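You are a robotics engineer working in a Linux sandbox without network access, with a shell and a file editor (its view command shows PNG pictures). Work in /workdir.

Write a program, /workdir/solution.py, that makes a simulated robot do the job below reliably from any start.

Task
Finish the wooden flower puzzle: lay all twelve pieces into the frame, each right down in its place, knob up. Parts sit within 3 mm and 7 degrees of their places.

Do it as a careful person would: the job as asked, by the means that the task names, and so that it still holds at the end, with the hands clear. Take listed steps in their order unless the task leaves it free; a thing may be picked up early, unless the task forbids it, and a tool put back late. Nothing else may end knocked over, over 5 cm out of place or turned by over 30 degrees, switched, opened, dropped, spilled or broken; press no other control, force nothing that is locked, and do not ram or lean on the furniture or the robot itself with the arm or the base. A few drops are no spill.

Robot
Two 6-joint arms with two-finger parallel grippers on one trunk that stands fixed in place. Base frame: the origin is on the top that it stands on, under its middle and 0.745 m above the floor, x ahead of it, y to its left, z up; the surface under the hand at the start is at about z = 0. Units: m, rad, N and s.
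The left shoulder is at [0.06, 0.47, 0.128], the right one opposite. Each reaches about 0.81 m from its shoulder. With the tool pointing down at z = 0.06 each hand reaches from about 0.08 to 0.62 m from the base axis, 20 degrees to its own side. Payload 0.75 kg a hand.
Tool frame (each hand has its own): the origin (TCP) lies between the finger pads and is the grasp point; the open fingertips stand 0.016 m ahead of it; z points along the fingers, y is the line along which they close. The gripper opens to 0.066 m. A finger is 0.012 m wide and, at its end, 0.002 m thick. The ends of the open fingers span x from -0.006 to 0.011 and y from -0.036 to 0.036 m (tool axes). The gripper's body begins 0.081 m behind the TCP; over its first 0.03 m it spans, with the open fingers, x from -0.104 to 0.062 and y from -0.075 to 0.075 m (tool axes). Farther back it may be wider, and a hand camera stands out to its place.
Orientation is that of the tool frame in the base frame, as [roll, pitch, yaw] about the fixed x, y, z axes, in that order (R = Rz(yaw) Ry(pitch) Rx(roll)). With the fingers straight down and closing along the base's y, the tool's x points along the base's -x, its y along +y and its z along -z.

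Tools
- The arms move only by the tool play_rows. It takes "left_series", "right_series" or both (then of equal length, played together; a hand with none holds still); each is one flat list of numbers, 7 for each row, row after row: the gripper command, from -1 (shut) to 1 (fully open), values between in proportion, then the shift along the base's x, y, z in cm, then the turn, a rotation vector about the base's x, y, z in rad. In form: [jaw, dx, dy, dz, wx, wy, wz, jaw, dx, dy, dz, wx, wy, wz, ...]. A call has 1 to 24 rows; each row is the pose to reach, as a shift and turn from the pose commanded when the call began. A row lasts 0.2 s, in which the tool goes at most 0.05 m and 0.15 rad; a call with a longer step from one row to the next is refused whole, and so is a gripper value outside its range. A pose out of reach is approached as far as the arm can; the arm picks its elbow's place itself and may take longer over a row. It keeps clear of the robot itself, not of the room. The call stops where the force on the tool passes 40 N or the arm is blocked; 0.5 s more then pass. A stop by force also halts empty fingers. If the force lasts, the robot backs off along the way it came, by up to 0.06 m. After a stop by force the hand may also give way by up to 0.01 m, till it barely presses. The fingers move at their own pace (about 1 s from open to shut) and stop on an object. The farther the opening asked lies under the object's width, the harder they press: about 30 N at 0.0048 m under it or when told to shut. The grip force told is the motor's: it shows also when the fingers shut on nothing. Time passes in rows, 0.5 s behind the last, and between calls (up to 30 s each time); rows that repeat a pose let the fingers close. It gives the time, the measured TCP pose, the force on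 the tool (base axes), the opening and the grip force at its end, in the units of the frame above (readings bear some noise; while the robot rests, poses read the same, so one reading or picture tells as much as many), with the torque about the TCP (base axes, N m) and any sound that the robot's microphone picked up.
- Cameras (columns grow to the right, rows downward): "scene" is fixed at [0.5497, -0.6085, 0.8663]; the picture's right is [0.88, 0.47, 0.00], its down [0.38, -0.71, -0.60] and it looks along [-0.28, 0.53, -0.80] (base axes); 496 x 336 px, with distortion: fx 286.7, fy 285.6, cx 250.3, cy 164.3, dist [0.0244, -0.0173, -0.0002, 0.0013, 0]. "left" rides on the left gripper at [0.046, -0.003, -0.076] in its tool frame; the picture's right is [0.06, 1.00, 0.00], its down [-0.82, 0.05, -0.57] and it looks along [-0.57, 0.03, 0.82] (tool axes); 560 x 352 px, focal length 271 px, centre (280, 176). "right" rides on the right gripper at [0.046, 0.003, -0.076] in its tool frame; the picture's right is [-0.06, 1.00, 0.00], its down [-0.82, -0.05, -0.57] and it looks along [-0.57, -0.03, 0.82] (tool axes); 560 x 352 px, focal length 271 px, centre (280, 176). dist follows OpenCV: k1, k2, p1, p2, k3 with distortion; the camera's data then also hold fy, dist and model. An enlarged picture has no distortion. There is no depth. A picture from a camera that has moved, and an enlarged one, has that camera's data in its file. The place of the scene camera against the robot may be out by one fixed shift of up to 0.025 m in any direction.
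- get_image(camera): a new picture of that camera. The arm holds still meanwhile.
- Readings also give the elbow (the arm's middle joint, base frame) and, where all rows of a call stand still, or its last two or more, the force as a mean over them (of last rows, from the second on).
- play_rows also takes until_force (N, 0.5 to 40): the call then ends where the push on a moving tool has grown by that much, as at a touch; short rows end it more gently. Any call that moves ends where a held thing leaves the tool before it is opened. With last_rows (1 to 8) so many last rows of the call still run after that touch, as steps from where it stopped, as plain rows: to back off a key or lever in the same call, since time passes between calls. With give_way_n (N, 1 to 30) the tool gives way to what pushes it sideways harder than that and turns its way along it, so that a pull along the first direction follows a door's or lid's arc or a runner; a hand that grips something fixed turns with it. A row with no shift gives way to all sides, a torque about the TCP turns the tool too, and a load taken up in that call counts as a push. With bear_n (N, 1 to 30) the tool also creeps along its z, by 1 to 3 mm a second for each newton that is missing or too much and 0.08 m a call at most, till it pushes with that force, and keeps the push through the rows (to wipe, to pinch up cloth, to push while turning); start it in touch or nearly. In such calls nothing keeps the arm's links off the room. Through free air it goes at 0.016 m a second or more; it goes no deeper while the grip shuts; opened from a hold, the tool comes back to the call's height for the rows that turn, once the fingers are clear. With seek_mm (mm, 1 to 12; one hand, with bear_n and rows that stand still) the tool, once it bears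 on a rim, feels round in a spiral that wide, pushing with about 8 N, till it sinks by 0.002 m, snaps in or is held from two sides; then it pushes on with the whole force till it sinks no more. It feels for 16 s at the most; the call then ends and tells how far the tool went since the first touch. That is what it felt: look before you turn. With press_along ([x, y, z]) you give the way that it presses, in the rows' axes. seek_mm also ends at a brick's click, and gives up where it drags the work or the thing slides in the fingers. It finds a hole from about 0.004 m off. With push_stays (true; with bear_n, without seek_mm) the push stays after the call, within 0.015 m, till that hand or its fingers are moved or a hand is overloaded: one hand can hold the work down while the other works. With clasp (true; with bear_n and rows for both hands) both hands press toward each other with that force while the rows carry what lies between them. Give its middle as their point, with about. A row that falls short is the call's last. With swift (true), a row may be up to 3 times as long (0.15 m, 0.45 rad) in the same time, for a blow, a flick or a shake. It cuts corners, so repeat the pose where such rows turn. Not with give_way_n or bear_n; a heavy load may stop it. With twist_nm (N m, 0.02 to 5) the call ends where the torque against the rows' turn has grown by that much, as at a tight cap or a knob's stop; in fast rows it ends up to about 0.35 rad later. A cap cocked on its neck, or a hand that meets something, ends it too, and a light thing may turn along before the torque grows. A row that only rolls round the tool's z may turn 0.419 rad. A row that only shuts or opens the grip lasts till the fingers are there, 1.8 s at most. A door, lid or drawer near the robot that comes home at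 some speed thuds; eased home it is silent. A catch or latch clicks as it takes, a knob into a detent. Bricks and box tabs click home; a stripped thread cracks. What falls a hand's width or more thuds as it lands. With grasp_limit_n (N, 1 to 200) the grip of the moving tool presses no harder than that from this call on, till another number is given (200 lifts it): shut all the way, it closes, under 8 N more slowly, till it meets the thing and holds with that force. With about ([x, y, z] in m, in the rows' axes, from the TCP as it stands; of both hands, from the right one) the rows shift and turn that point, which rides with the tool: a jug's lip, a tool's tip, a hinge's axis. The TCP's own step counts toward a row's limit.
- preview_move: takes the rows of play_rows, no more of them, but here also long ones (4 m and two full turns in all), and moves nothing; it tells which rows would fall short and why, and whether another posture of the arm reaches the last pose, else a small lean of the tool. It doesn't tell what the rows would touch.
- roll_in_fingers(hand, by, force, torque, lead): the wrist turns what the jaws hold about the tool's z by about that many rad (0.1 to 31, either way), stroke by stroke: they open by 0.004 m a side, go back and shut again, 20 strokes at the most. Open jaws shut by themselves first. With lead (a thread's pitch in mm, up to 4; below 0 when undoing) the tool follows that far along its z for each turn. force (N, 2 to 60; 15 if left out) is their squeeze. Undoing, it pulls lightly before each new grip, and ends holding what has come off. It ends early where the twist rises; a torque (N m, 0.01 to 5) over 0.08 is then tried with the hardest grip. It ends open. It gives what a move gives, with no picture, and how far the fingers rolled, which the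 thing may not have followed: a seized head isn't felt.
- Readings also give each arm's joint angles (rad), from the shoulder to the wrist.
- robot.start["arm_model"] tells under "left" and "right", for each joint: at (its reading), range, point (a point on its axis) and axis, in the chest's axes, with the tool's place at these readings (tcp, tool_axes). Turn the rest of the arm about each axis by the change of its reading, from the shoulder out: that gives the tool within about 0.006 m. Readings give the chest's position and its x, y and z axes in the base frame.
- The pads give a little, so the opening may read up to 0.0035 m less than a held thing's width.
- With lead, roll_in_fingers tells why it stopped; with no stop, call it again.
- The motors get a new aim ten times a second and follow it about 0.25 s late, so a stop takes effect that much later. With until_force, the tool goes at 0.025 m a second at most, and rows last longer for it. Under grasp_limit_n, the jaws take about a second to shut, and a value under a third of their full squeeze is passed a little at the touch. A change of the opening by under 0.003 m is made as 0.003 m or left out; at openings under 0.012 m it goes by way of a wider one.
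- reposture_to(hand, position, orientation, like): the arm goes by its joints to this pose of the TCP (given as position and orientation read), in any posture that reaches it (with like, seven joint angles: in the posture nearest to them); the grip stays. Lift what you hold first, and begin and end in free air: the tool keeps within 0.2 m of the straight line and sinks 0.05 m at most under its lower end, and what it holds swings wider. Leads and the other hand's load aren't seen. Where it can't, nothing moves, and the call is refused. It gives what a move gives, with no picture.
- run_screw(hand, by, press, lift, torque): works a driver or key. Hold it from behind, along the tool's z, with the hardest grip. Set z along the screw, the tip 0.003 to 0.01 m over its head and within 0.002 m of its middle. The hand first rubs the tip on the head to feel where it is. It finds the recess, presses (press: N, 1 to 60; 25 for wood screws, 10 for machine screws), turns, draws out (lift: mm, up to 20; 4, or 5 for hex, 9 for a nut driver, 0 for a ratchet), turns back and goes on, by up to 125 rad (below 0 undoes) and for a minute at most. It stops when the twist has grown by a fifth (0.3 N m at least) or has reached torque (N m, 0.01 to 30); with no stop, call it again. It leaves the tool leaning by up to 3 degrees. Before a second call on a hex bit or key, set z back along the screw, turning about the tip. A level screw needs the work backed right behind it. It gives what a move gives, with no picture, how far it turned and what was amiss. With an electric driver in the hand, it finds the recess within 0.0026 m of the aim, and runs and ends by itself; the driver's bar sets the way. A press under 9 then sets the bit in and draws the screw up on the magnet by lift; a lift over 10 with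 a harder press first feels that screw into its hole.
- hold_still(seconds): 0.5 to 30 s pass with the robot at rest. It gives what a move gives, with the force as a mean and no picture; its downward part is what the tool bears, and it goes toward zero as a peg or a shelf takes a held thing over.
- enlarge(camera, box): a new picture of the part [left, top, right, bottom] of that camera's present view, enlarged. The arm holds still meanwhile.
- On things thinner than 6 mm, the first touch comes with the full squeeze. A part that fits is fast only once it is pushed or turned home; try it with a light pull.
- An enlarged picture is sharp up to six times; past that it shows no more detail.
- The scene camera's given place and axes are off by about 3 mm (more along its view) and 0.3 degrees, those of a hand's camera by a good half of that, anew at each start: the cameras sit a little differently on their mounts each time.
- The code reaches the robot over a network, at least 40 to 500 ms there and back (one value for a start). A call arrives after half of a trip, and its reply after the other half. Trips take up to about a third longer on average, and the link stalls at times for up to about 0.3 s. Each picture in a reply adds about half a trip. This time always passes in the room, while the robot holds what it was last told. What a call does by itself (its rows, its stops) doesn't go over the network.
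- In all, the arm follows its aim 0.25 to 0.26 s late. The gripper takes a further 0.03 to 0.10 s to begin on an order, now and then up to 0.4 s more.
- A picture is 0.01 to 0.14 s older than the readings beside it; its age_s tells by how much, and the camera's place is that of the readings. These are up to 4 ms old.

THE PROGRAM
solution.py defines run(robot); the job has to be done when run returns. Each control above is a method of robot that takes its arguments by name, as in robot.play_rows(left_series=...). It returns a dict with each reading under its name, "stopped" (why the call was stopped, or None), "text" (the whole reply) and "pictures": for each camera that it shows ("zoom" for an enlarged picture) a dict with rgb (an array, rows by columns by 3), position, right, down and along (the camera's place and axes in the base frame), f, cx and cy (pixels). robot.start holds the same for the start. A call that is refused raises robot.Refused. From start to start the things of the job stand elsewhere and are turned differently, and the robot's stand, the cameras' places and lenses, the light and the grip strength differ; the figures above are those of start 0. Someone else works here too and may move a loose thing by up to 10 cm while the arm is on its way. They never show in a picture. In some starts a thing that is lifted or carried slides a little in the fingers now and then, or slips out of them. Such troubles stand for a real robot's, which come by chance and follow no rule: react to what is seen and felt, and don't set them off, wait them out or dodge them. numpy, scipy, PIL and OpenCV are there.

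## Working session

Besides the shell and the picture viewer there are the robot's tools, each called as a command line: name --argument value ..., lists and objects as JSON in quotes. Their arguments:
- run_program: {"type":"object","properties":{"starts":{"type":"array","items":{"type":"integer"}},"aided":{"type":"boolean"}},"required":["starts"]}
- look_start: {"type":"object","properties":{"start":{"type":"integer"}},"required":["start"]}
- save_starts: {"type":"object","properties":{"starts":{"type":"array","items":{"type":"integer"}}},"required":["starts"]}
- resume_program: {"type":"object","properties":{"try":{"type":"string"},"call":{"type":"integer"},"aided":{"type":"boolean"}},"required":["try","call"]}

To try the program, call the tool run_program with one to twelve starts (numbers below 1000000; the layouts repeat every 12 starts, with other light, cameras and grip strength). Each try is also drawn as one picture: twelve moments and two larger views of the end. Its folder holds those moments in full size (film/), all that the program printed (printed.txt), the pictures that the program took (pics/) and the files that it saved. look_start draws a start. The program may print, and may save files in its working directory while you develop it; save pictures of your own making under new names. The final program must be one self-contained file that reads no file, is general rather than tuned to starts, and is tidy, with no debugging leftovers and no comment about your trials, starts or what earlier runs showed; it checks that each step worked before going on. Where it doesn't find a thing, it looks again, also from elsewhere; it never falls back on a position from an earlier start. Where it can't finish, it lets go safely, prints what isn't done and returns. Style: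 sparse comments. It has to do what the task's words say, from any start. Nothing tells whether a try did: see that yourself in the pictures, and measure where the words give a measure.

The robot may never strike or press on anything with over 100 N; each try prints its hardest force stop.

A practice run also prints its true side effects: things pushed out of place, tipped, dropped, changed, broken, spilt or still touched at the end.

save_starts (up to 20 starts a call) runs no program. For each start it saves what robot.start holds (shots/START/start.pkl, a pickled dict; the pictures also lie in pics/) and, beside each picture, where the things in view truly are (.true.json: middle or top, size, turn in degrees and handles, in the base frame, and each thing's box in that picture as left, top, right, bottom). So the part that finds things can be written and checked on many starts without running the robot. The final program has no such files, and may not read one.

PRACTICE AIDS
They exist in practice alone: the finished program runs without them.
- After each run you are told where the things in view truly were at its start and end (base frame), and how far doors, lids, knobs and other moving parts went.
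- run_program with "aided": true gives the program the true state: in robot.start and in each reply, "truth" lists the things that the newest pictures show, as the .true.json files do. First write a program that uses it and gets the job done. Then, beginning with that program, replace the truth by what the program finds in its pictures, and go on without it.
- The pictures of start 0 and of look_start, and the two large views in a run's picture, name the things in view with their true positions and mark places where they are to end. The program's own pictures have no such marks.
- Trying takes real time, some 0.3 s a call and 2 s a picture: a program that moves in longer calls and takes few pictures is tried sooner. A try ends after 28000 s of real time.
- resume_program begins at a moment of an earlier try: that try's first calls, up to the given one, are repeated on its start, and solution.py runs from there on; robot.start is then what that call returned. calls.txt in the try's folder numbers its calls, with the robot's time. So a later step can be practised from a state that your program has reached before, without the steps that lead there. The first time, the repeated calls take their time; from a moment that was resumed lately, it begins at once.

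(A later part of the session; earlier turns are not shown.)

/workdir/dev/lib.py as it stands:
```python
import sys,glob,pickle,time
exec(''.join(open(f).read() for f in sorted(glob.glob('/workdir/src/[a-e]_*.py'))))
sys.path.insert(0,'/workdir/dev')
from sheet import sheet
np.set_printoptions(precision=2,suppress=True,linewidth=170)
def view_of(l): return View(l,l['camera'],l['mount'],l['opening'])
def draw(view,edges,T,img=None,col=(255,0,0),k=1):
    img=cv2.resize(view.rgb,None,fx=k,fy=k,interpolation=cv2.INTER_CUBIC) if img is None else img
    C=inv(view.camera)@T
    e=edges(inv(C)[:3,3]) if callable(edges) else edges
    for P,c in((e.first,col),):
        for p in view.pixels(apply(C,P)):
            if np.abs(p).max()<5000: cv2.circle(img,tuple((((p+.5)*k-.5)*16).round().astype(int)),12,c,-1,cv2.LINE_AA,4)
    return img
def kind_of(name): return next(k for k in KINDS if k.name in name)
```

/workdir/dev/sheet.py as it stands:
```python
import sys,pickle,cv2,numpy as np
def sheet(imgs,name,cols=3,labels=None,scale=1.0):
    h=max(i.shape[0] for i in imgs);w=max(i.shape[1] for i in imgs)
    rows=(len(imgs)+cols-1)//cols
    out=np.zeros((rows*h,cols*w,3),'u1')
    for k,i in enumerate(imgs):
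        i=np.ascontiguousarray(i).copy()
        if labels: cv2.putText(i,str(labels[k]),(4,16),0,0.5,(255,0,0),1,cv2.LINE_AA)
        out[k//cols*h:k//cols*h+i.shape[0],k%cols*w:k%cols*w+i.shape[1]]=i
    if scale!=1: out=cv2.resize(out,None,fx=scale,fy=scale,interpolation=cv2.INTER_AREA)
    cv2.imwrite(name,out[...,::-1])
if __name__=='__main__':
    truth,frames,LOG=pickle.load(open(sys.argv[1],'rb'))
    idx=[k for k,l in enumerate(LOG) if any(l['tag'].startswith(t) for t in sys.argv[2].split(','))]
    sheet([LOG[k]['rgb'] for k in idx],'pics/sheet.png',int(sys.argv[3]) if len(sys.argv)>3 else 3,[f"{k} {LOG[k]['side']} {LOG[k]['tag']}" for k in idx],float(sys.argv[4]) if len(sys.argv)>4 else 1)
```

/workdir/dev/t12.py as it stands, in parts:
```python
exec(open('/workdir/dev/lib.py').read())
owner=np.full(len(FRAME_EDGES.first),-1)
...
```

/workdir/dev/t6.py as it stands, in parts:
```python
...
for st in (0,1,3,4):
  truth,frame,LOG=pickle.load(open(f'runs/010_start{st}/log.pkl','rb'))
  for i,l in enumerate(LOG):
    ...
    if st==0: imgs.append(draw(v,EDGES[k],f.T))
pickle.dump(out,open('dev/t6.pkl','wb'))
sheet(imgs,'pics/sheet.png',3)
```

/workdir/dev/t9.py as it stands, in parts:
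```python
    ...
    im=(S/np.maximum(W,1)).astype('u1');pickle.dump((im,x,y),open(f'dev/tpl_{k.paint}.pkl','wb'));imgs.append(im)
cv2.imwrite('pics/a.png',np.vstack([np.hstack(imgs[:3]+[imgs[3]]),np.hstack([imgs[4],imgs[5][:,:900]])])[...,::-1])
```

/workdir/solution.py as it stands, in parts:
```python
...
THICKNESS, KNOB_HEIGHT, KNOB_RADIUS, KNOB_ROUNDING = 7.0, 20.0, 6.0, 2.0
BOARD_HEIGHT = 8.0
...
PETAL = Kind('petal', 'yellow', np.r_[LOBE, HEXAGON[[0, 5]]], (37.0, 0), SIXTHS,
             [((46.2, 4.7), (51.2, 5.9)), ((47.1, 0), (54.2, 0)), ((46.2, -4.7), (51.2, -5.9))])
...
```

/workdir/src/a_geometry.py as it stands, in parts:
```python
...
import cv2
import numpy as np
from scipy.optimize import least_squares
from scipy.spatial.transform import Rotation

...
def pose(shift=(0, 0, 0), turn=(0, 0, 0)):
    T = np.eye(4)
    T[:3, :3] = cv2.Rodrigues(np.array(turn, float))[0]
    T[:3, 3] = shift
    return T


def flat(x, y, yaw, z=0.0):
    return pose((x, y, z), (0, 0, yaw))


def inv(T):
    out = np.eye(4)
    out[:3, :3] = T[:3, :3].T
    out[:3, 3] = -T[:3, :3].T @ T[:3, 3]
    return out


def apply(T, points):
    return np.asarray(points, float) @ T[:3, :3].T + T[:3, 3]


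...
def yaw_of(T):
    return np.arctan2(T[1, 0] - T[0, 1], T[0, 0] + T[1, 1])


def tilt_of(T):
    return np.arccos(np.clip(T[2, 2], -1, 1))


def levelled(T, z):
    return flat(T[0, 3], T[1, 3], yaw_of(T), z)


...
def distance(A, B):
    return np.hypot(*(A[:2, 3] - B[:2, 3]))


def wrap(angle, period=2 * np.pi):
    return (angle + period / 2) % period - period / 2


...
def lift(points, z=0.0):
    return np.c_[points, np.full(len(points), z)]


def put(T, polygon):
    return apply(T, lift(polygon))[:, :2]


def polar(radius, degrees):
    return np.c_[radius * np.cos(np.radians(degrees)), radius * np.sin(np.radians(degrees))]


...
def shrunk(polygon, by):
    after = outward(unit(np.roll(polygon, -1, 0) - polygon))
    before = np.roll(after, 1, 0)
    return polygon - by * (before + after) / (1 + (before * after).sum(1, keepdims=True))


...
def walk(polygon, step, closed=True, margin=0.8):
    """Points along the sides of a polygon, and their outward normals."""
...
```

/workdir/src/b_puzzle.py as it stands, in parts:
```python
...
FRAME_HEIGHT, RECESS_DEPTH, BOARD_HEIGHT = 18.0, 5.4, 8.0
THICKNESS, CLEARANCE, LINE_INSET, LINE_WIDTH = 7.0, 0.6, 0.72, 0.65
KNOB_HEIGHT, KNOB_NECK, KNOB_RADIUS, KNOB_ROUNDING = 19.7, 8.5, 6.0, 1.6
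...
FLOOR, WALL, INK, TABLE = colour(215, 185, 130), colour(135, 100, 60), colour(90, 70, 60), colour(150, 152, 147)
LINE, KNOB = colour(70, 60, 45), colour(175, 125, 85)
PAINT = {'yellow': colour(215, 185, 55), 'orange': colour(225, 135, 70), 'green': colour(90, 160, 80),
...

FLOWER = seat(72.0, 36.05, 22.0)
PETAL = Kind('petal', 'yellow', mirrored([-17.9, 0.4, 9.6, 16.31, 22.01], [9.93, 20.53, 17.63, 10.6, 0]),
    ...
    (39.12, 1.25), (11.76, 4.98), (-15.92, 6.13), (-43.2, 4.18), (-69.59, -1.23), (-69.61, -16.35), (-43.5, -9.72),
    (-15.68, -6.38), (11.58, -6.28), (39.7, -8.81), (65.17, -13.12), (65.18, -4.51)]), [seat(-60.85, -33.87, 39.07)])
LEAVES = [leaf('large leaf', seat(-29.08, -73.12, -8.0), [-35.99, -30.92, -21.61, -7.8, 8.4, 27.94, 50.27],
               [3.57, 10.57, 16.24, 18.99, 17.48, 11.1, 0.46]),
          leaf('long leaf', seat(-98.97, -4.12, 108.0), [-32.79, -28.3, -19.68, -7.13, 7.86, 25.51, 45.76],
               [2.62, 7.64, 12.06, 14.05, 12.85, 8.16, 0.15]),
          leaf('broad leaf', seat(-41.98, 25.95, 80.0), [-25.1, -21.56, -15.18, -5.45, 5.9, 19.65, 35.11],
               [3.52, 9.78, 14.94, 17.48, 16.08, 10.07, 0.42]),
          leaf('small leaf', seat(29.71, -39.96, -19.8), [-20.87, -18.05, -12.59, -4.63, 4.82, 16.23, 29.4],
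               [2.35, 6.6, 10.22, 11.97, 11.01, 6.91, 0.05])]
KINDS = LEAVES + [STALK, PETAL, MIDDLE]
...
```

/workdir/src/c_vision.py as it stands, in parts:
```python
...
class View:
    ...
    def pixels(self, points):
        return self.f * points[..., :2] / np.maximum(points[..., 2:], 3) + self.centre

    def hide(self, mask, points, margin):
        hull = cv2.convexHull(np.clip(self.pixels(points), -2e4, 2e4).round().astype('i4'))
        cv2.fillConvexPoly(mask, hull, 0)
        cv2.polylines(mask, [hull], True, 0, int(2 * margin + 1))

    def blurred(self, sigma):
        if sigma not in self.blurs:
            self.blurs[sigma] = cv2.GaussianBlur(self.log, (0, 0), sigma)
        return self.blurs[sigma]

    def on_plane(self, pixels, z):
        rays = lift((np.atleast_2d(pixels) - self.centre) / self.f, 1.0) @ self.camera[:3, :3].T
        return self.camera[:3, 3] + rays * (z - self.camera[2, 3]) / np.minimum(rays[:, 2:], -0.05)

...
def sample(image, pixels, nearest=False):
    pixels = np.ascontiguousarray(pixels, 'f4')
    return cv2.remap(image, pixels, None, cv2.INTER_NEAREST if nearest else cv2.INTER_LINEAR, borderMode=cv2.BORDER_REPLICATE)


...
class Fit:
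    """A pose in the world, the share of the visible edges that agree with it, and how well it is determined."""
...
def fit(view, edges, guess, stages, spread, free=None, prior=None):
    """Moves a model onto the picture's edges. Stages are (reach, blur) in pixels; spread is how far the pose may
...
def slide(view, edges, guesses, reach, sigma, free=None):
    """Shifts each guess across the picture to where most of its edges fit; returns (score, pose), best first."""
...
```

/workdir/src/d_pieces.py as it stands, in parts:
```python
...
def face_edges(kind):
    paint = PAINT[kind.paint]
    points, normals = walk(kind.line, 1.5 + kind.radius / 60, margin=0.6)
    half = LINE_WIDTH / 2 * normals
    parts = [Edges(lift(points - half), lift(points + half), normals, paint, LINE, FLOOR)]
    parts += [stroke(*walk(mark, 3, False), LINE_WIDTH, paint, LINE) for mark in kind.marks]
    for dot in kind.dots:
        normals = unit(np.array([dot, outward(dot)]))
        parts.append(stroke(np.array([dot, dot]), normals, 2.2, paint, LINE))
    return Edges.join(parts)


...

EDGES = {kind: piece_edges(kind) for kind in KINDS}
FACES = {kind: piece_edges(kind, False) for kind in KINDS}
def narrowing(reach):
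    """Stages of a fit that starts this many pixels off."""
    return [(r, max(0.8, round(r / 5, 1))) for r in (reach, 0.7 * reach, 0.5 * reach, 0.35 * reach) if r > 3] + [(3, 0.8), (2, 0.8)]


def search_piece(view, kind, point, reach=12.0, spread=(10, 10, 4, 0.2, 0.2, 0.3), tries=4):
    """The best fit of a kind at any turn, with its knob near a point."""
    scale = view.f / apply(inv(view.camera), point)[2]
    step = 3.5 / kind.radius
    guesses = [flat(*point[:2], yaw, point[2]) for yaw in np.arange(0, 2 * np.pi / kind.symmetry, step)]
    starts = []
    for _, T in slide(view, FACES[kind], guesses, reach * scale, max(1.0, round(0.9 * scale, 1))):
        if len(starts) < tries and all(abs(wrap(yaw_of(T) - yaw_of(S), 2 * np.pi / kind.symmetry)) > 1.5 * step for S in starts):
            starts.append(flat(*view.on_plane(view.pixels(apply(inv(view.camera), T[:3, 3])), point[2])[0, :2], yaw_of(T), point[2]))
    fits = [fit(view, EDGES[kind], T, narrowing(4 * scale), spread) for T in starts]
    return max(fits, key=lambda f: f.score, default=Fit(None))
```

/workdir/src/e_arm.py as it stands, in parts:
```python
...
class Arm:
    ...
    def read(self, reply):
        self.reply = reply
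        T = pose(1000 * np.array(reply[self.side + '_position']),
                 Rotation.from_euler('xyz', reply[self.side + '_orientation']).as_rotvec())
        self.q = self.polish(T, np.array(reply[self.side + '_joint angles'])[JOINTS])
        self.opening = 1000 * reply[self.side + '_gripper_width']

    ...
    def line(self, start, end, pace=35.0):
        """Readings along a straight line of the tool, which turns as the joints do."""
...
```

```bash
cd /workdir && sed -i 's/seat(-29.08, -73.12, -8.0)/seat(-29.03, -73.04, -8.0)/; s/seat(-98.97, -4.12, 108.0)/seat(-98.9, -4.14, 108.0)/; s/seat(-41.98, 25.95, 80.0)/seat(-41.92, 26.02, 80.0)/; s/seat(29.71, -39.96, -19.8)/seat(29.97, -40.0, -20.0)/; s/seat(-60.85, -33.87, 39.07)/seat(-60.78, -33.84, 38.95)/; s/seat(72.0, 36.05, 22.0)/seat(72.08, 36.04, 22.0)/; s/= 7.0, 0.6, 0.72, 0.65/= 7.0, 0.5, 0.72, 0.65/' src/b_puzzle.py && cat > dev/t13.py <<'EOF'
exec(open('/workdir/dev/lib.py').read())
out=[];imgs=[]
for st in (0,1,3,4):
  truth,frame,LOG=pickle.load(open(f'runs/010_start{st}/log.pkl','rb'))
  for i,l in enumerate(LOG):
    if not l['tag'].startswith('zoom'): continue
    t=l['truth'];k=kind_of(t['name']);v=view_of(l)
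    c=np.array(t['centre'])*1e3; c[2]-=6.5
    t0=time.time();f=search_piece(v,k,c,14)
    print(st,i,k.name[:6],round(f.score,2),(f.T[2,3]-c[2]).round(1),np.degrees(wrap(yaw_of(f.T)-np.radians(t['yaw']))).round(),np.degrees(tilt_of(f.T)).round(1),t['tilt'],end=' | ')
    out.append((st,i,k.name,f.T,f.score))
pickle.dump(out,open('dev/t6.pkl','wb'))
# chroma scatter
S=np.full((700,900,3),255,'u1')
cols=dict(yellow=(220,200,0),orange=(255,100,0),green=(0,170,0),brown=(120,0,120))
H={p:np.zeros((700,900)) for p in list(cols)+['bg']}
for st in (0,1,3,4):
  truth,frame,LOG=pickle.load(open(f'runs/010_start{st}/log.pkl','rb'))
  for l in LOG:
    if l['tag']!='survey': continue
    v=view_of(l);bg=v.free.copy();im=v.blurred(1.0)
    def add(p,m):
        c=im[m>0];np.add.at(H[p],(np.clip((600-(c[:,1]-c[:,2])*400).astype(int),0,699),np.clip((400+(c[:,0]-c[:,1])*600).astype(int),0,899)),1)
    for s,i,name,T,sc in out:
        if s!=st: continue
        k=kind_of(name);C=inv(v.camera)@T
        v.hide(bg,apply(C,np.r_[lift(k.outline),lift(k.outline,-7),[[0,0,25]]]),8)
        m=np.zeros_like(bg);cv2.fillPoly(m,[v.pixels(apply(C,lift(shrunk(k.line,2.5) if k.paint!='green' else k.line*.8))).round().astype('i4')],1)
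        v.hide(m,apply(C,np.r_[lift(polar(6,np.arange(0,360,45))),lift(polar(6,np.arange(0,360,45)),20)]),2)
        if l['side']==LOG[i]['side'] and sc>.5: add(k.paint,m*v.free)
    add('bg',bg)
S[:]=(255-np.clip(np.log1p(cv2.GaussianBlur(H['bg'],(0,0),1))*50,0,200))[...,None]
for p in cols: S[H[p]>0]=cols[p]
for a in np.arange(-.6,.81,.2): cv2.line(S,(int(400+a*600),0),(int(400+a*600),700),(150,150,255),1);cv2.putText(S,f'{a:.1f}',(int(400+a*600),690),0,.4,(0,0,0))
for a in np.arange(-.2,1.5,.2): cv2.line(S,(0,int(600-a*400)),(900,int(600-a*400)),(150,150,255),1);cv2.putText(S,f'{a:.1f}',(0,int(600-a*400)),0,.4,(0,0,0))
cv2.imwrite('pics/a.png',S[...,::-1])
EOF
python dev/t13.py
```

```text
0 21 petal 0.74 0.1 -0.0 0.4 0 | 0 23 petal 0.27 -1.0 -77.0 4.2 0 | 0 25 petal 0.73 -1.3 -0.0 0.2 0 | 0 27 middle 0.63 -0.5 120.0 0.3 0 | 0 29 long l 0.71 -0.3 0.0 0.2 0 | 0 31 broad  0.51 1.4 -1.0 10.1 10 | 0 44 petal 0.72 -0.4 -0.0 0.2 0 | 0 46 petal 0.73 -0.8 0.0 0.2 0 | 0 48 petal 0.72 -0.6 1.0 21.0 21 | 0 50 large  0.67 0.2 0.0 0.2 0 | 0 52 small  0.63 0.2 -0.0 0.2 0 | 0 54 stalk 0.79 0.4 -0.0 0.6 0 | 1 21 petal 0.72 -0.3 -1.0 0.2 0 | 1 23 petal 0.67 0.2 -0.0 0.1 0 | 1 25 petal 0.67 0.0 0.0 0.1 0 | 1 27 middle 0.57 -0.2 179.0 0.3 0 | 1 29 long l 0.72 -0.5 -1.0 15.3 15 | 1 31 broad  0.63 1.3 -0.0 0.1 0 | 1 44 petal 0.64 -0.7 0.0 0.4 0 | 1 46 petal 0.61 -0.8 -0.0 0.3 0 | 1 48 petal 0.4 -1.3 -1.0 0.2 0 | 1 50 large  0.64 -0.2 0.0 0.3 0 | 1 52 small  0.57 0.0 -0.0 0.4 0 | 1 54 stalk 0.65 -1.0 -0.0 0.4 0 | 3 21 petal 0.7 -0.0 -1.0 0.3 0 | 3 23 petal 0.66 0.6 -1.0 0.2 0 | 3 25 petal 0.64 0.1 -1.0 0.1 0 | 3 27 middle 0.58 0.2 -121.0 0.3 0 | 3 29 long l 0.67 0.1 -1.0 0.6 0 | 3 31 broad  0.49 1.3 -1.0 11.9 12 | 3 44 petal 0.6 -0.4 -1.0 0.3 0 | 3 46 petal 0.3 0.3 -60.0 1.6 0 | 3 48 petal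 0.64 -1.0 -1.0 0.3 0 | 3 50 large  0.64 2.2 -1.0 12.1 12 | 3 52 small  0.54 -0.3 -1.0 0.9 0 | 3 54 stalk 0.49 0.2 -1.0 10.9 11 | 4 21 petal 0.63 -0.4 -0.0 0.2 0 | 4 23 petal 0.68 -0.7 0.0 0.1 0 | 4 25 petal 0.52 -1.3 -0.0 0.3 0 | 4 27 middle 0.61 -0.4 120.0 0.1 0 | 4 29 long l 0.62 -0.5 -1.0 0.4 0 | 4 31 broad  0.65 0.2 -1.0 0.2 0 | 4 44 petal 0.72 0.5 -1.0 0.2 0 | 4 46 petal 0.7 -0.7 0.0 0.1 0 | 4 48 petal 0.77 -0.5 -2.0 25.0 25 | 4 50 large  0.69 0.2 -0.0 0.2 0 | 4 52 small  0.66 -0.3 -0.0 0.1 0 | 4 54 stalk 0.37 3.8 -2.0 10.4 0 | 
```

View /workdir/pics/a.png

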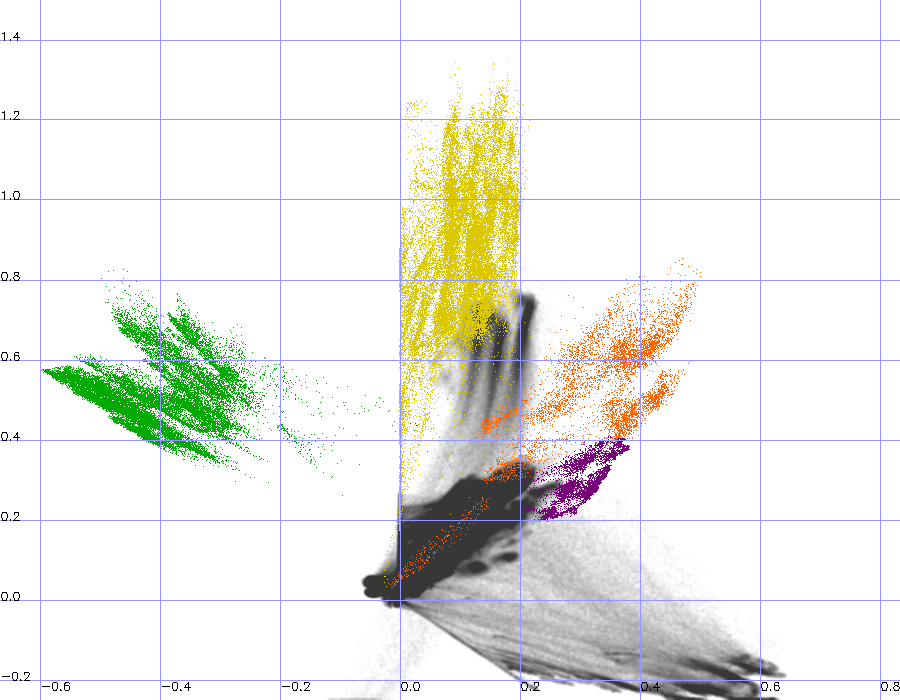

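```bash
cd /workdir && cat > dev/t14.py <<'EOF'
exec(open('/workdir/dev/lib.py').read())
out=pickle.load(open('dev/t6.pkl','rb'));imgs=[]
for st,i,name,T,sc in out:
    if sc<.5:
        truth,frame,LOG=pickle.load(open(f'runs/010_start{st}/log.pkl','rb'));l=LOG[i];v=view_of(l);k=kind_of(name)
        imgs.append(draw(v,EDGES[k],T))
        if k is PETAL:
            c=np.array(l['truth']['centre'])*1e3; c[2]-=6.5;scale=v.f/apply(inv(v.camera),c)[2]
            s=slide(v,FACES[k],[flat(*c[:2],y,c[2]) for y in np.arange(0,6.28,3.5/k.radius)],14*scale,round(.9*scale,1))
            print([(round(a,2),np.degrees(wrap(yaw_of(T)-np.radians(l['truth']['yaw']))).round()) for a,T in s[:10]])
sheet(imgs,'pics/sheet.png',3)
EOF
python dev/t14.py | sed 's/np.float..//g'
```

```text
[((0.37), (-147.0)), ((0.36), (152.0)), ((0.35), (-77.0)), ((0.35), (81.0)), ((0.35), (-156.0)), ((0.35), (-59.0)), ((0.35), (-85.0)), ((0.34), (-68.0)), ((0.34), (-94.0)), ((0.34), (72.0))]
[((0.34), (-4.0)), ((0.32), (5.0)), ((0.31), (-153.0)), ((0.31), (-65.0)), ((0.3), (119.0)), ((0.3), (67.0)), ((0.3), (-162.0)), ((0.3), (58.0)), ((0.3), (-56.0)), ((0.29), (-83.0))]
[((0.45), (148.0)), ((0.44), (86.0)), ((0.44), (77.0)), ((0.43), (-63.0)), ((0.43), (156.0)), ((0.43), (-72.0)), ((0.42), (-90.0)), ((0.42), (69.0)), ((0.42), (-151.0)), ((0.4), (-81.0))]
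```

View /workdir/pics/sheet.png

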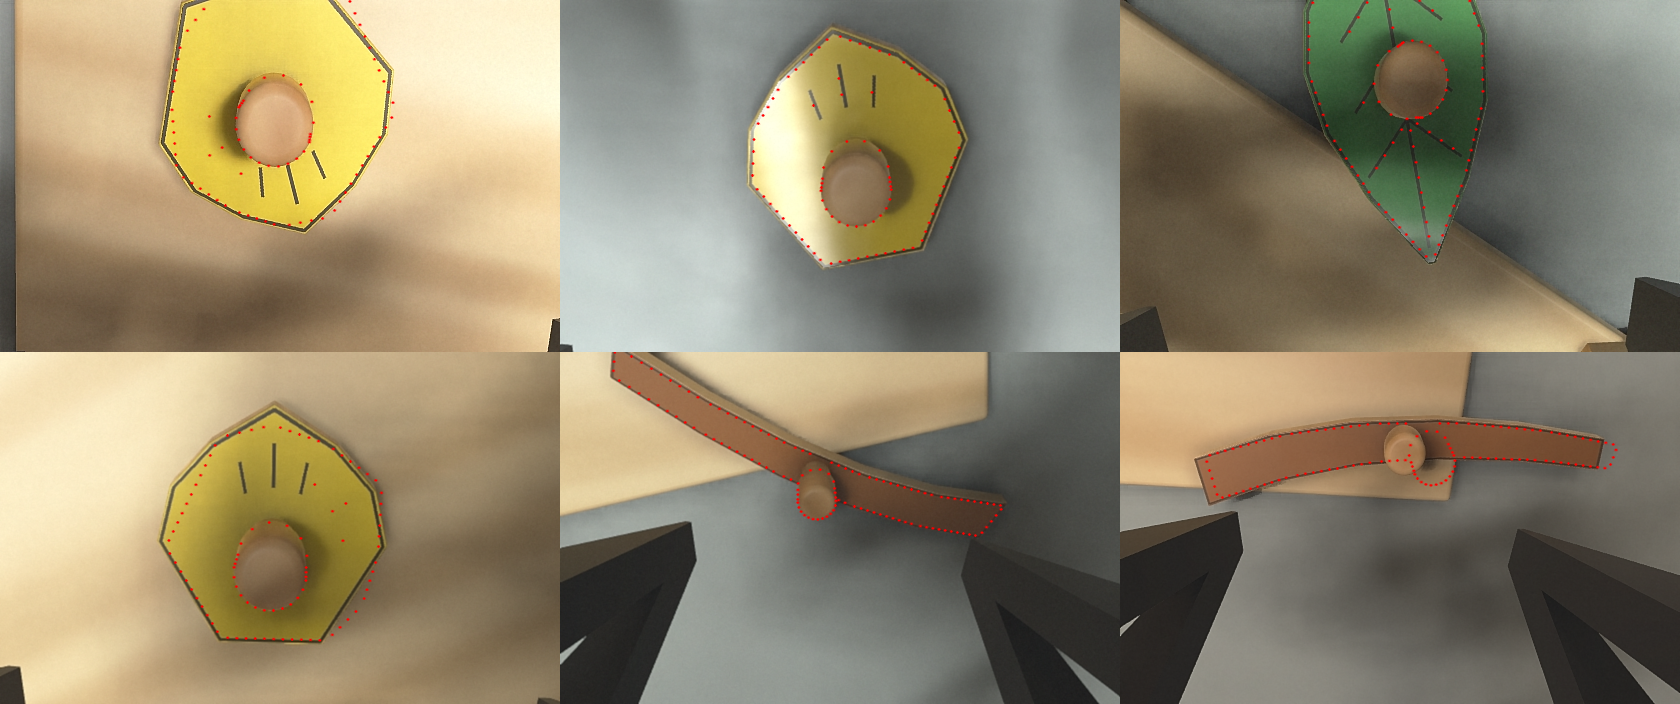

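```bash
cd /workdir && python - <<'EOF'
s=open('/workdir/src/d_pieces.py').read()
i=s.index("def search_piece")
s=s[:i]+'''def scan(view, kind, point, reach):
    """Level poses near a point at which the kind's printed lines fit the picture, best first."""
    reach, half = int(reach), int(reach + kind.radius + 3)
    x, y = np.meshgrid(*[np.arange(-half, half + 1.0)] * 2)
    X = apply(inv(view.camera), point + np.stack([x, y, 0 * x], -1))
    where = view.pixels(X)
    patch = sample(view.blurred(max(0.3, round(0.6 * view.f / X[half, half, 2], 1))), where)
    free = cv2.erode(sample(view.free, where, True), np.ones((3, 3), 'u1'))
    light, tint = patch[..., :2].mean(2), cv2.GaussianBlur(patch @ TINT[kind.paint].astype('f4'), (0, 0), 1.0)
    xx, xy, yy = (cv2.Sobel(light, -1, *order) / 4 for order in ((2, 0), (1, 1), (0, 2)))
    dx, dy = (cv2.Sobel(tint, -1, *order) / 8 for order in ((1, 0), (0, 1)))
    c, s = polar(1.0, np.arange(16) * 22.5).T[..., None, None].astype('f4')
    ridge = np.tanh(np.maximum(c * c * xx + 2 * c * s * xy + s * s * yy, 0) / 0.15)
    border = np.tanh(np.maximum(-c * dx - s * dy, 0) / 0.06)
    windows = sliding_window_view(np.r_[0.5 * (ridge + border), ridge] * free, (2 * reach + 1,) * 2, (1, 2))
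    parts = [walk(kind.line, kind.radius / 12)] + [walk(mark, kind.radius / 12, False) for mark in kind.marks]
    points, normals = (np.concatenate(p) for p in zip(*parts))
    layer, facing = 16 * (np.arange(len(points)) >= len(parts[0][0])), np.arctan2(normals[:, 1], normals[:, 0])
    found = []
    for yaw in np.arange(0, 2 * np.pi / kind.symmetry, 1.8 / kind.radius):
        u, v = np.rint(put(flat(0, 0, yaw), points)).astype(int).T + half - reach
        scores = windows[layer + np.rint((facing + yaw) * 8 / np.pi).astype(int) % 16, v, u].mean(0)
        row, column = np.unravel_index(scores.argmax(), scores.shape)
        found.append((scores.max(), flat(point[0] + column - reach, point[1] + row - reach, yaw, point[2])))
    return sorted(found, key=lambda item: -item[0])


def fit_piece(view, kind, guess, reach=3.0, spread=(6, 6, 4, 0.2, 0.2, 0.2)):
    """Fits the face, then the knob too, from several tilts. The reach is in mm."""
    scale = view.f / apply(inv(view.camera), guess[:3, 3])[2]
    face = fit(view, FACES[kind], guess, narrowing(reach * scale), spread)
    best = fit(view, EDGES[kind], face.T, narrowing(2 * scale), spread, prior=guess)
    for tip in polar(0.28, np.arange(0, 360, 60)):
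        if best.score < 0.55 and best.score > 0.2:
            start = levelled(face.T, face.T[2, 3]) @ pose(turn=(*tip, 0))
            best = max(best, fit(view, EDGES[kind], start, narrowing(reach * scale), spread), key=lambda f: f.score)
    return best


def search_piece(view, kind, point, reach=14.0, tries=3):
    """The best fit of a kind at any turn, with its knob near a point."""
    found, starts = scan(view, kind, point, reach), []
    for score, T in found:
        apart = all(abs(wrap(yaw_of(T) - yaw_of(S), 2 * np.pi / kind.symmetry)) * kind.radius > 7 for S in starts)
        if apart and score > max(0.12, 0.8 * found[0][0]) and len(starts) < tries:
            starts.append(T)
    return max((fit_piece(view, kind, T) for T in starts), key=lambda f: f.score, default=Fit(None))


def paint_spots(view):
    """Where patches of the pieces' paints, of about their size, lie on the table."""
    r, g, b = cv2.split(view.blurred(1.0))
    around = cv2.medianBlur(np.ascontiguousarray(view.rgb[..., 1]), 41)
    masks = {'green': (g - r > 0.07) & (g - b > 0.15),
             'yellow': (g - b - 1.2 * (r - g) > 0.32) & (g - r < 0.05),
             'orange': (r - g > 0.15) & (r - b > 0.62) & (g - b < 3.2 * (r - g)),
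             'brown': (r - g > 0.19) & (g - b > 0.1) & (r - b < 0.85) & (g < np.log(around + 20.0) - 0.12)}
    for paint, mask in masks.items():
        mask = cv2.morphologyEx(mask * view.free, cv2.MORPH_OPEN, np.ones((3, 3), 'u1'))
        mask = cv2.morphologyEx(mask, cv2.MORPH_CLOSE, np.ones((7, 7), 'u1'))
        for contour in cv2.findContours(mask, cv2.RETR_EXTERNAL, cv2.CHAIN_APPROX_NONE)[0]:
            ground = view.on_plane(contour[:, 0], BOARD_HEIGHT + THICKNESS)
            shape = cv2.moments(ground[:, :2].astype('f4'))
            if 200 < shape['m00'] < 4500:
                yield paint, np.array([shape['m10'] / shape['m00'], shape['m01'] / shape['m00'], ground[0, 2]])


'''
s=s.replace("EDGES = {kind","TINT = {'green': np.array([-1.0, 1.3, -0.3]), 'yellow': np.array([0.2, 0.6, -0.8]), 'orange': np.array([1.0, -0.3, -0.7]),\n        'brown': np.array([1.0, -1.0, -0.3])}\nEDGES = {kind")
open('/workdir/src/d_pieces.py','w').write(s)
s=open('/workdir/src/a_geometry.py').read()
s=s.replace("import numpy as np\n","import numpy as np\nfrom numpy.lib.stride_tricks import sliding_window_view\n")
open('/workdir/src/a_geometry.py','w').write(s)
EOF
cat > dev/t15.py <<'EOF'
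exec(open('/workdir/dev/lib.py').read())
out=[];t0=time.time()
for st in (0,1,3,4):
  truth,frame,LOG=pickle.load(open(f'runs/010_start{st}/log.pkl','rb'))
  for i,l in enumerate(LOG):
    if not l['tag'].startswith(sys.argv[1]): continue
    t=l['truth'];k=kind_of(t['name']);v=view_of(l)
    c=np.array(t['centre'])*1e3; c[2]=15
    f=search_piece(v,k,c,20)
    err=np.degrees(wrap(yaw_of(f.T)-np.radians(t['yaw']),2*np.pi/k.symmetry));te=np.degrees(tilt_of(f.T))-t['tilt']
    if abs(err)>3 or abs(te)>1.5 or f.score<.5: print(st,i,k.name,round(f.score,2),err.round(),te.round(1),t['tilt'],'scan',scan(v,k,c,20)[0][0].round(2))
    out.append((st,i,k.name,f.T,f.score))
print(time.time()-t0,np.mean([o[-1] for o in out]))
if sys.argv[1]=='zoom': pickle.dump(out,open('dev/t6.pkl','wb'))
EOF
python dev/t15.py zoom; python dev/t15.py near
```

```text
1 48 petal 0.41 -1.0 0.2 0 scan 0.7
3 31 broad leaf 0.5 -1.0 -0.1 12 scan 0.35
3 54 stalk 0.49 -1.0 -0.1 11 scan 0.51
6.911803245544434 0.64631049614952
0 26 middle 0.66 0.0 1.7 0 scan 0.88
1 47 petal 0.3 -2.0 2.1 0 scan 0.66
3 43 petal 0.46 -0.0 0.7 0 scan 0.73
3 51 small leaf 0.52 -1.0 1.9 0 scan 0.55
3 53 stalk 0.42 -1.0 -1.1 11 scan 0.47
4 24 petal 0.42 -0.0 0.5 0 scan 0.71
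4 53 stalk 0.74 0.0 1.8 0 scan 0.69
5.039147853851318 0.6307541421452685
```

```bash
cd /workdir && sed -i 's/normals, paint, LINE, FLOOR)\]/normals, paint, LINE, AROUND)]/' src/d_pieces.py && sed -i 's/^LINE, KNOB = colour(70, 60, 45), colour(175, 125, 85)/LINE, KNOB, AROUND = colour(70, 60, 45), colour(175, 125, 85), colour(160, 140, 110)/' src/b_puzzle.py && python dev/t15.py zoom; python dev/t15.py near
cat > dev/t16.py <<'EOF'
exec(open('/workdir/dev/lib.py').read())
out=pickle.load(open('dev/t6.pkl','rb'));t0=time.time();false=[];n=0
for st in (0,1,3,4):
  truth,frame,LOG=pickle.load(open(f'runs/010_start{st}/log.pkl','rb'))
  P=[(o[2],o[3]) for o in out if o[0]==st];hits=[[] for p in P]
  for i,l in enumerate(LOG):
    if l['tag']!='survey': continue
    v=view_of(l);n+=1
    for paint,p in paint_spots(v):
        if not(0<p[0]<620 and abs(p[1])<650 and np.linalg.norm(p-v.camera[:3,3])<520): continue
        fs=[(search_piece(v,k,p,.6*k.radius,2),k) for k in KINDS if k.paint==paint]
        f,k=max(fs,key=lambda x:x[0].score)
        if f.T is None: continue
        j=np.argmin([distance(f.T,T) for _,T in P])
        if distance(f.T,P[j][1])<12 and P[j][0]==k.name: hits[j].append(f"{f.score:.2f}"+('' if abs(wrap(yaw_of(f.T)-yaw_of(P[j][1]),2*np.pi/k.symmetry))<.15 else '*'))
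        else: false.append((round(f.score,2),f.count,st,i,k.name,P[j][0],round(distance(f.T,P[j][1]))))
  for p,h in zip(P,hits): print(st,p[0],*h,end=' | ')
  print()
print((time.time()-t0)/n,len(false));print(*sorted(false)[::-1][:25],sep='\n')
EOF
python dev/t16.py | sed 's/np.float..//g'
```

```text
1 48 petal 0.44 -1.0 0.2 0 scan 0.7
5.791338205337524 0.6808430890163478
0 26 middle 0.69 0.0 1.7 0 scan 0.88
1 47 petal 0.35 -2.0 2.2 0 scan 0.66
3 51 small leaf 0.56 -1.0 1.7 0 scan 0.55
3 53 stalk 0.49 -1.0 -0.0 11 scan 0.47
4 24 petal 0.5 -0.0 0.4 0 scan 0.71
4 53 stalk 0.82 0.0 1.7 0 scan 0.69
4.6572864055633545 0.6752272584410406
0 petal 0.70 0.73 0.54 0.60 0.62 0.48* | 0 petal 0.52 0.63 0.57 0.61 0.52 | 0 petal 0.65 0.63 0.54* | 0 middle 0.62 0.72 0.62 0.51 0.57 | 0 long leaf 0.70 0.71 0.62 0.78 0.88 0.59 | 0 broad leaf 0.60 0.71 0.53 | 0 petal 0.65 0.56 0.44* 0.45 0.44 0.57 | 0 petal 0.62 0.66 0.32 0.57 0.48 0.53 0.75 | 0 petal 0.57 0.67 0.50 | 0 large leaf 0.79 0.75 0.74 0.58 0.67 | 0 small leaf 0.64 0.66 0.74 0.67 | 0 stalk 0.69 0.55 0.73 0.61 0.72 0.59 | 
1 petal 0.73 0.60 0.67 0.74 0.59 | 1 petal 0.67 0.67 0.68 0.60 | 1 petal 0.66 0.70 0.73 | 1 middle 0.63 0.70 0.62 0.55 0.62 | 1 long leaf 0.56 0.61 0.71 0.66 0.78 | 1 broad leaf 0.66 0.74 0.49 | 1 petal 0.64 0.51* 0.47* 0.59 0.48 0.61 | 1 petal 0.57 0.58 0.52 0.60 0.48 0.60 0.63 | 1 petal 0.56 0.59 | 1 large leaf 0.65 0.68 0.60 0.56 0.52 | 1 small leaf 0.54 0.59 0.34* 0.58 0.50 | 1 stalk 0.56 0.55 0.52 0.54 0.70 0.69 0.53 | 
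3 petal 0.57 0.67 0.58 0.66 0.66 0.57 | 3 petal 0.61 0.53 0.69 0.62 0.58 | 3 petal 0.63 0.64 0.72 0.74 | 3 middle 0.67 0.61 0.56 0.50 0.64 0.69 | 3 long leaf 0.65 0.67 0.67 0.57 0.71 0.61 0.67 | 3 broad leaf 0.62 0.69 0.59 | 3 petal 0.63 0.55 0.57 0.51 0.51 | 3 petal 0.66 0.53 0.52 0.62 0.50 0.67 0.50 | 3 petal 0.54 0.63 0.57 | 3 large leaf 0.59 0.70 0.62 0.55 0.57 | 3 small leaf 0.59 0.55 0.49 | 3 stalk 0.54 0.50 0.65 0.71 | 
4 petal 0.72 0.56 0.68 0.50* 0.66 0.48 0.65 | 4 petal 0.70 0.65 0.68 0.60 0.61 | 4 petal 0.63 0.55 | 4 middle 0.63 0.60 0.48 0.65 0.51 | 4 long leaf 0.61 0.61 0.50 0.48 0.45 | 4 broad leaf 0.66 0.72 0.45 0.63 0.62 | 4 petal 0.65 0.55 0.68 0.59 0.65 | 4 petal 0.61 0.66 0.66 0.59 0.62 | 4 petal 0.38 0.58 0.41* | 4 large leaf 0.72 0.80 0.57 0.74 0.65 | 4 small leaf 0.58 0.56 | 4 stalk 0.63 0.74 0.62 | 
0.8243117742240429 78
((0.78), 33, 4, 19, 'large leaf', 'long leaf', 4)
((0.56), 68, 4, 17, 'large leaf', 'long leaf', 3)
((0.55), 30, 4, 12, 'petal', 'petal', 198)
((0.52), 114, 4, 19, 'stalk', 'petal', 124)
((0.51), 58, 4, 38, 'stalk', 'stalk', 24)
((0.5), 99, 4, 15, 'middle', 'petal', 7)
((0.48), 122, 0, 19, 'stalk', 'petal', 114)
((0.44), 102, 4, 19, 'middle', 'petal', 5)
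((0.44), 57, 1, 13, 'petal', 'petal', 75)
((0.44), 43, 3, 13, 'petal', 'broad leaf', 144)
((0.42), 95, 4, 18, 'stalk', 'middle', 101)
((0.41), 122, 1, 19, 'stalk', 'petal', 76)
((0.41), 73, 4, 14, 'stalk', 'long leaf', 60)
((0.4), 105, 4, 19, 'middle', 'petal', 6)
((0.39), 121, 3, 38, 'stalk', 'stalk', 17)
((0.38), 103, 4, 13, 'stalk', 'broad leaf', 176)
((0.38), 69, 0, 13, 'petal', 'petal', 100)
((0.36), 96, 0, 19, 'middle', 'petal', 105)
((0.36), 82, 0, 14, 'petal', 'petal', 185)
((0.32), 84, 4, 14, 'stalk', 'long leaf', 57)
((0.31), 99, 4, 13, 'stalk', 'broad leaf', 149)
((0.3), 82, 4, 15, 'stalk', 'middle', 113)
((0.3), 73, 4, 12, 'stalk', 'petal', 145)
((0.3), 73, 0, 13, 'middle', 'petal', 99)
((0.29), 118, 4, 19, 'stalk', 'petal', 107)
```

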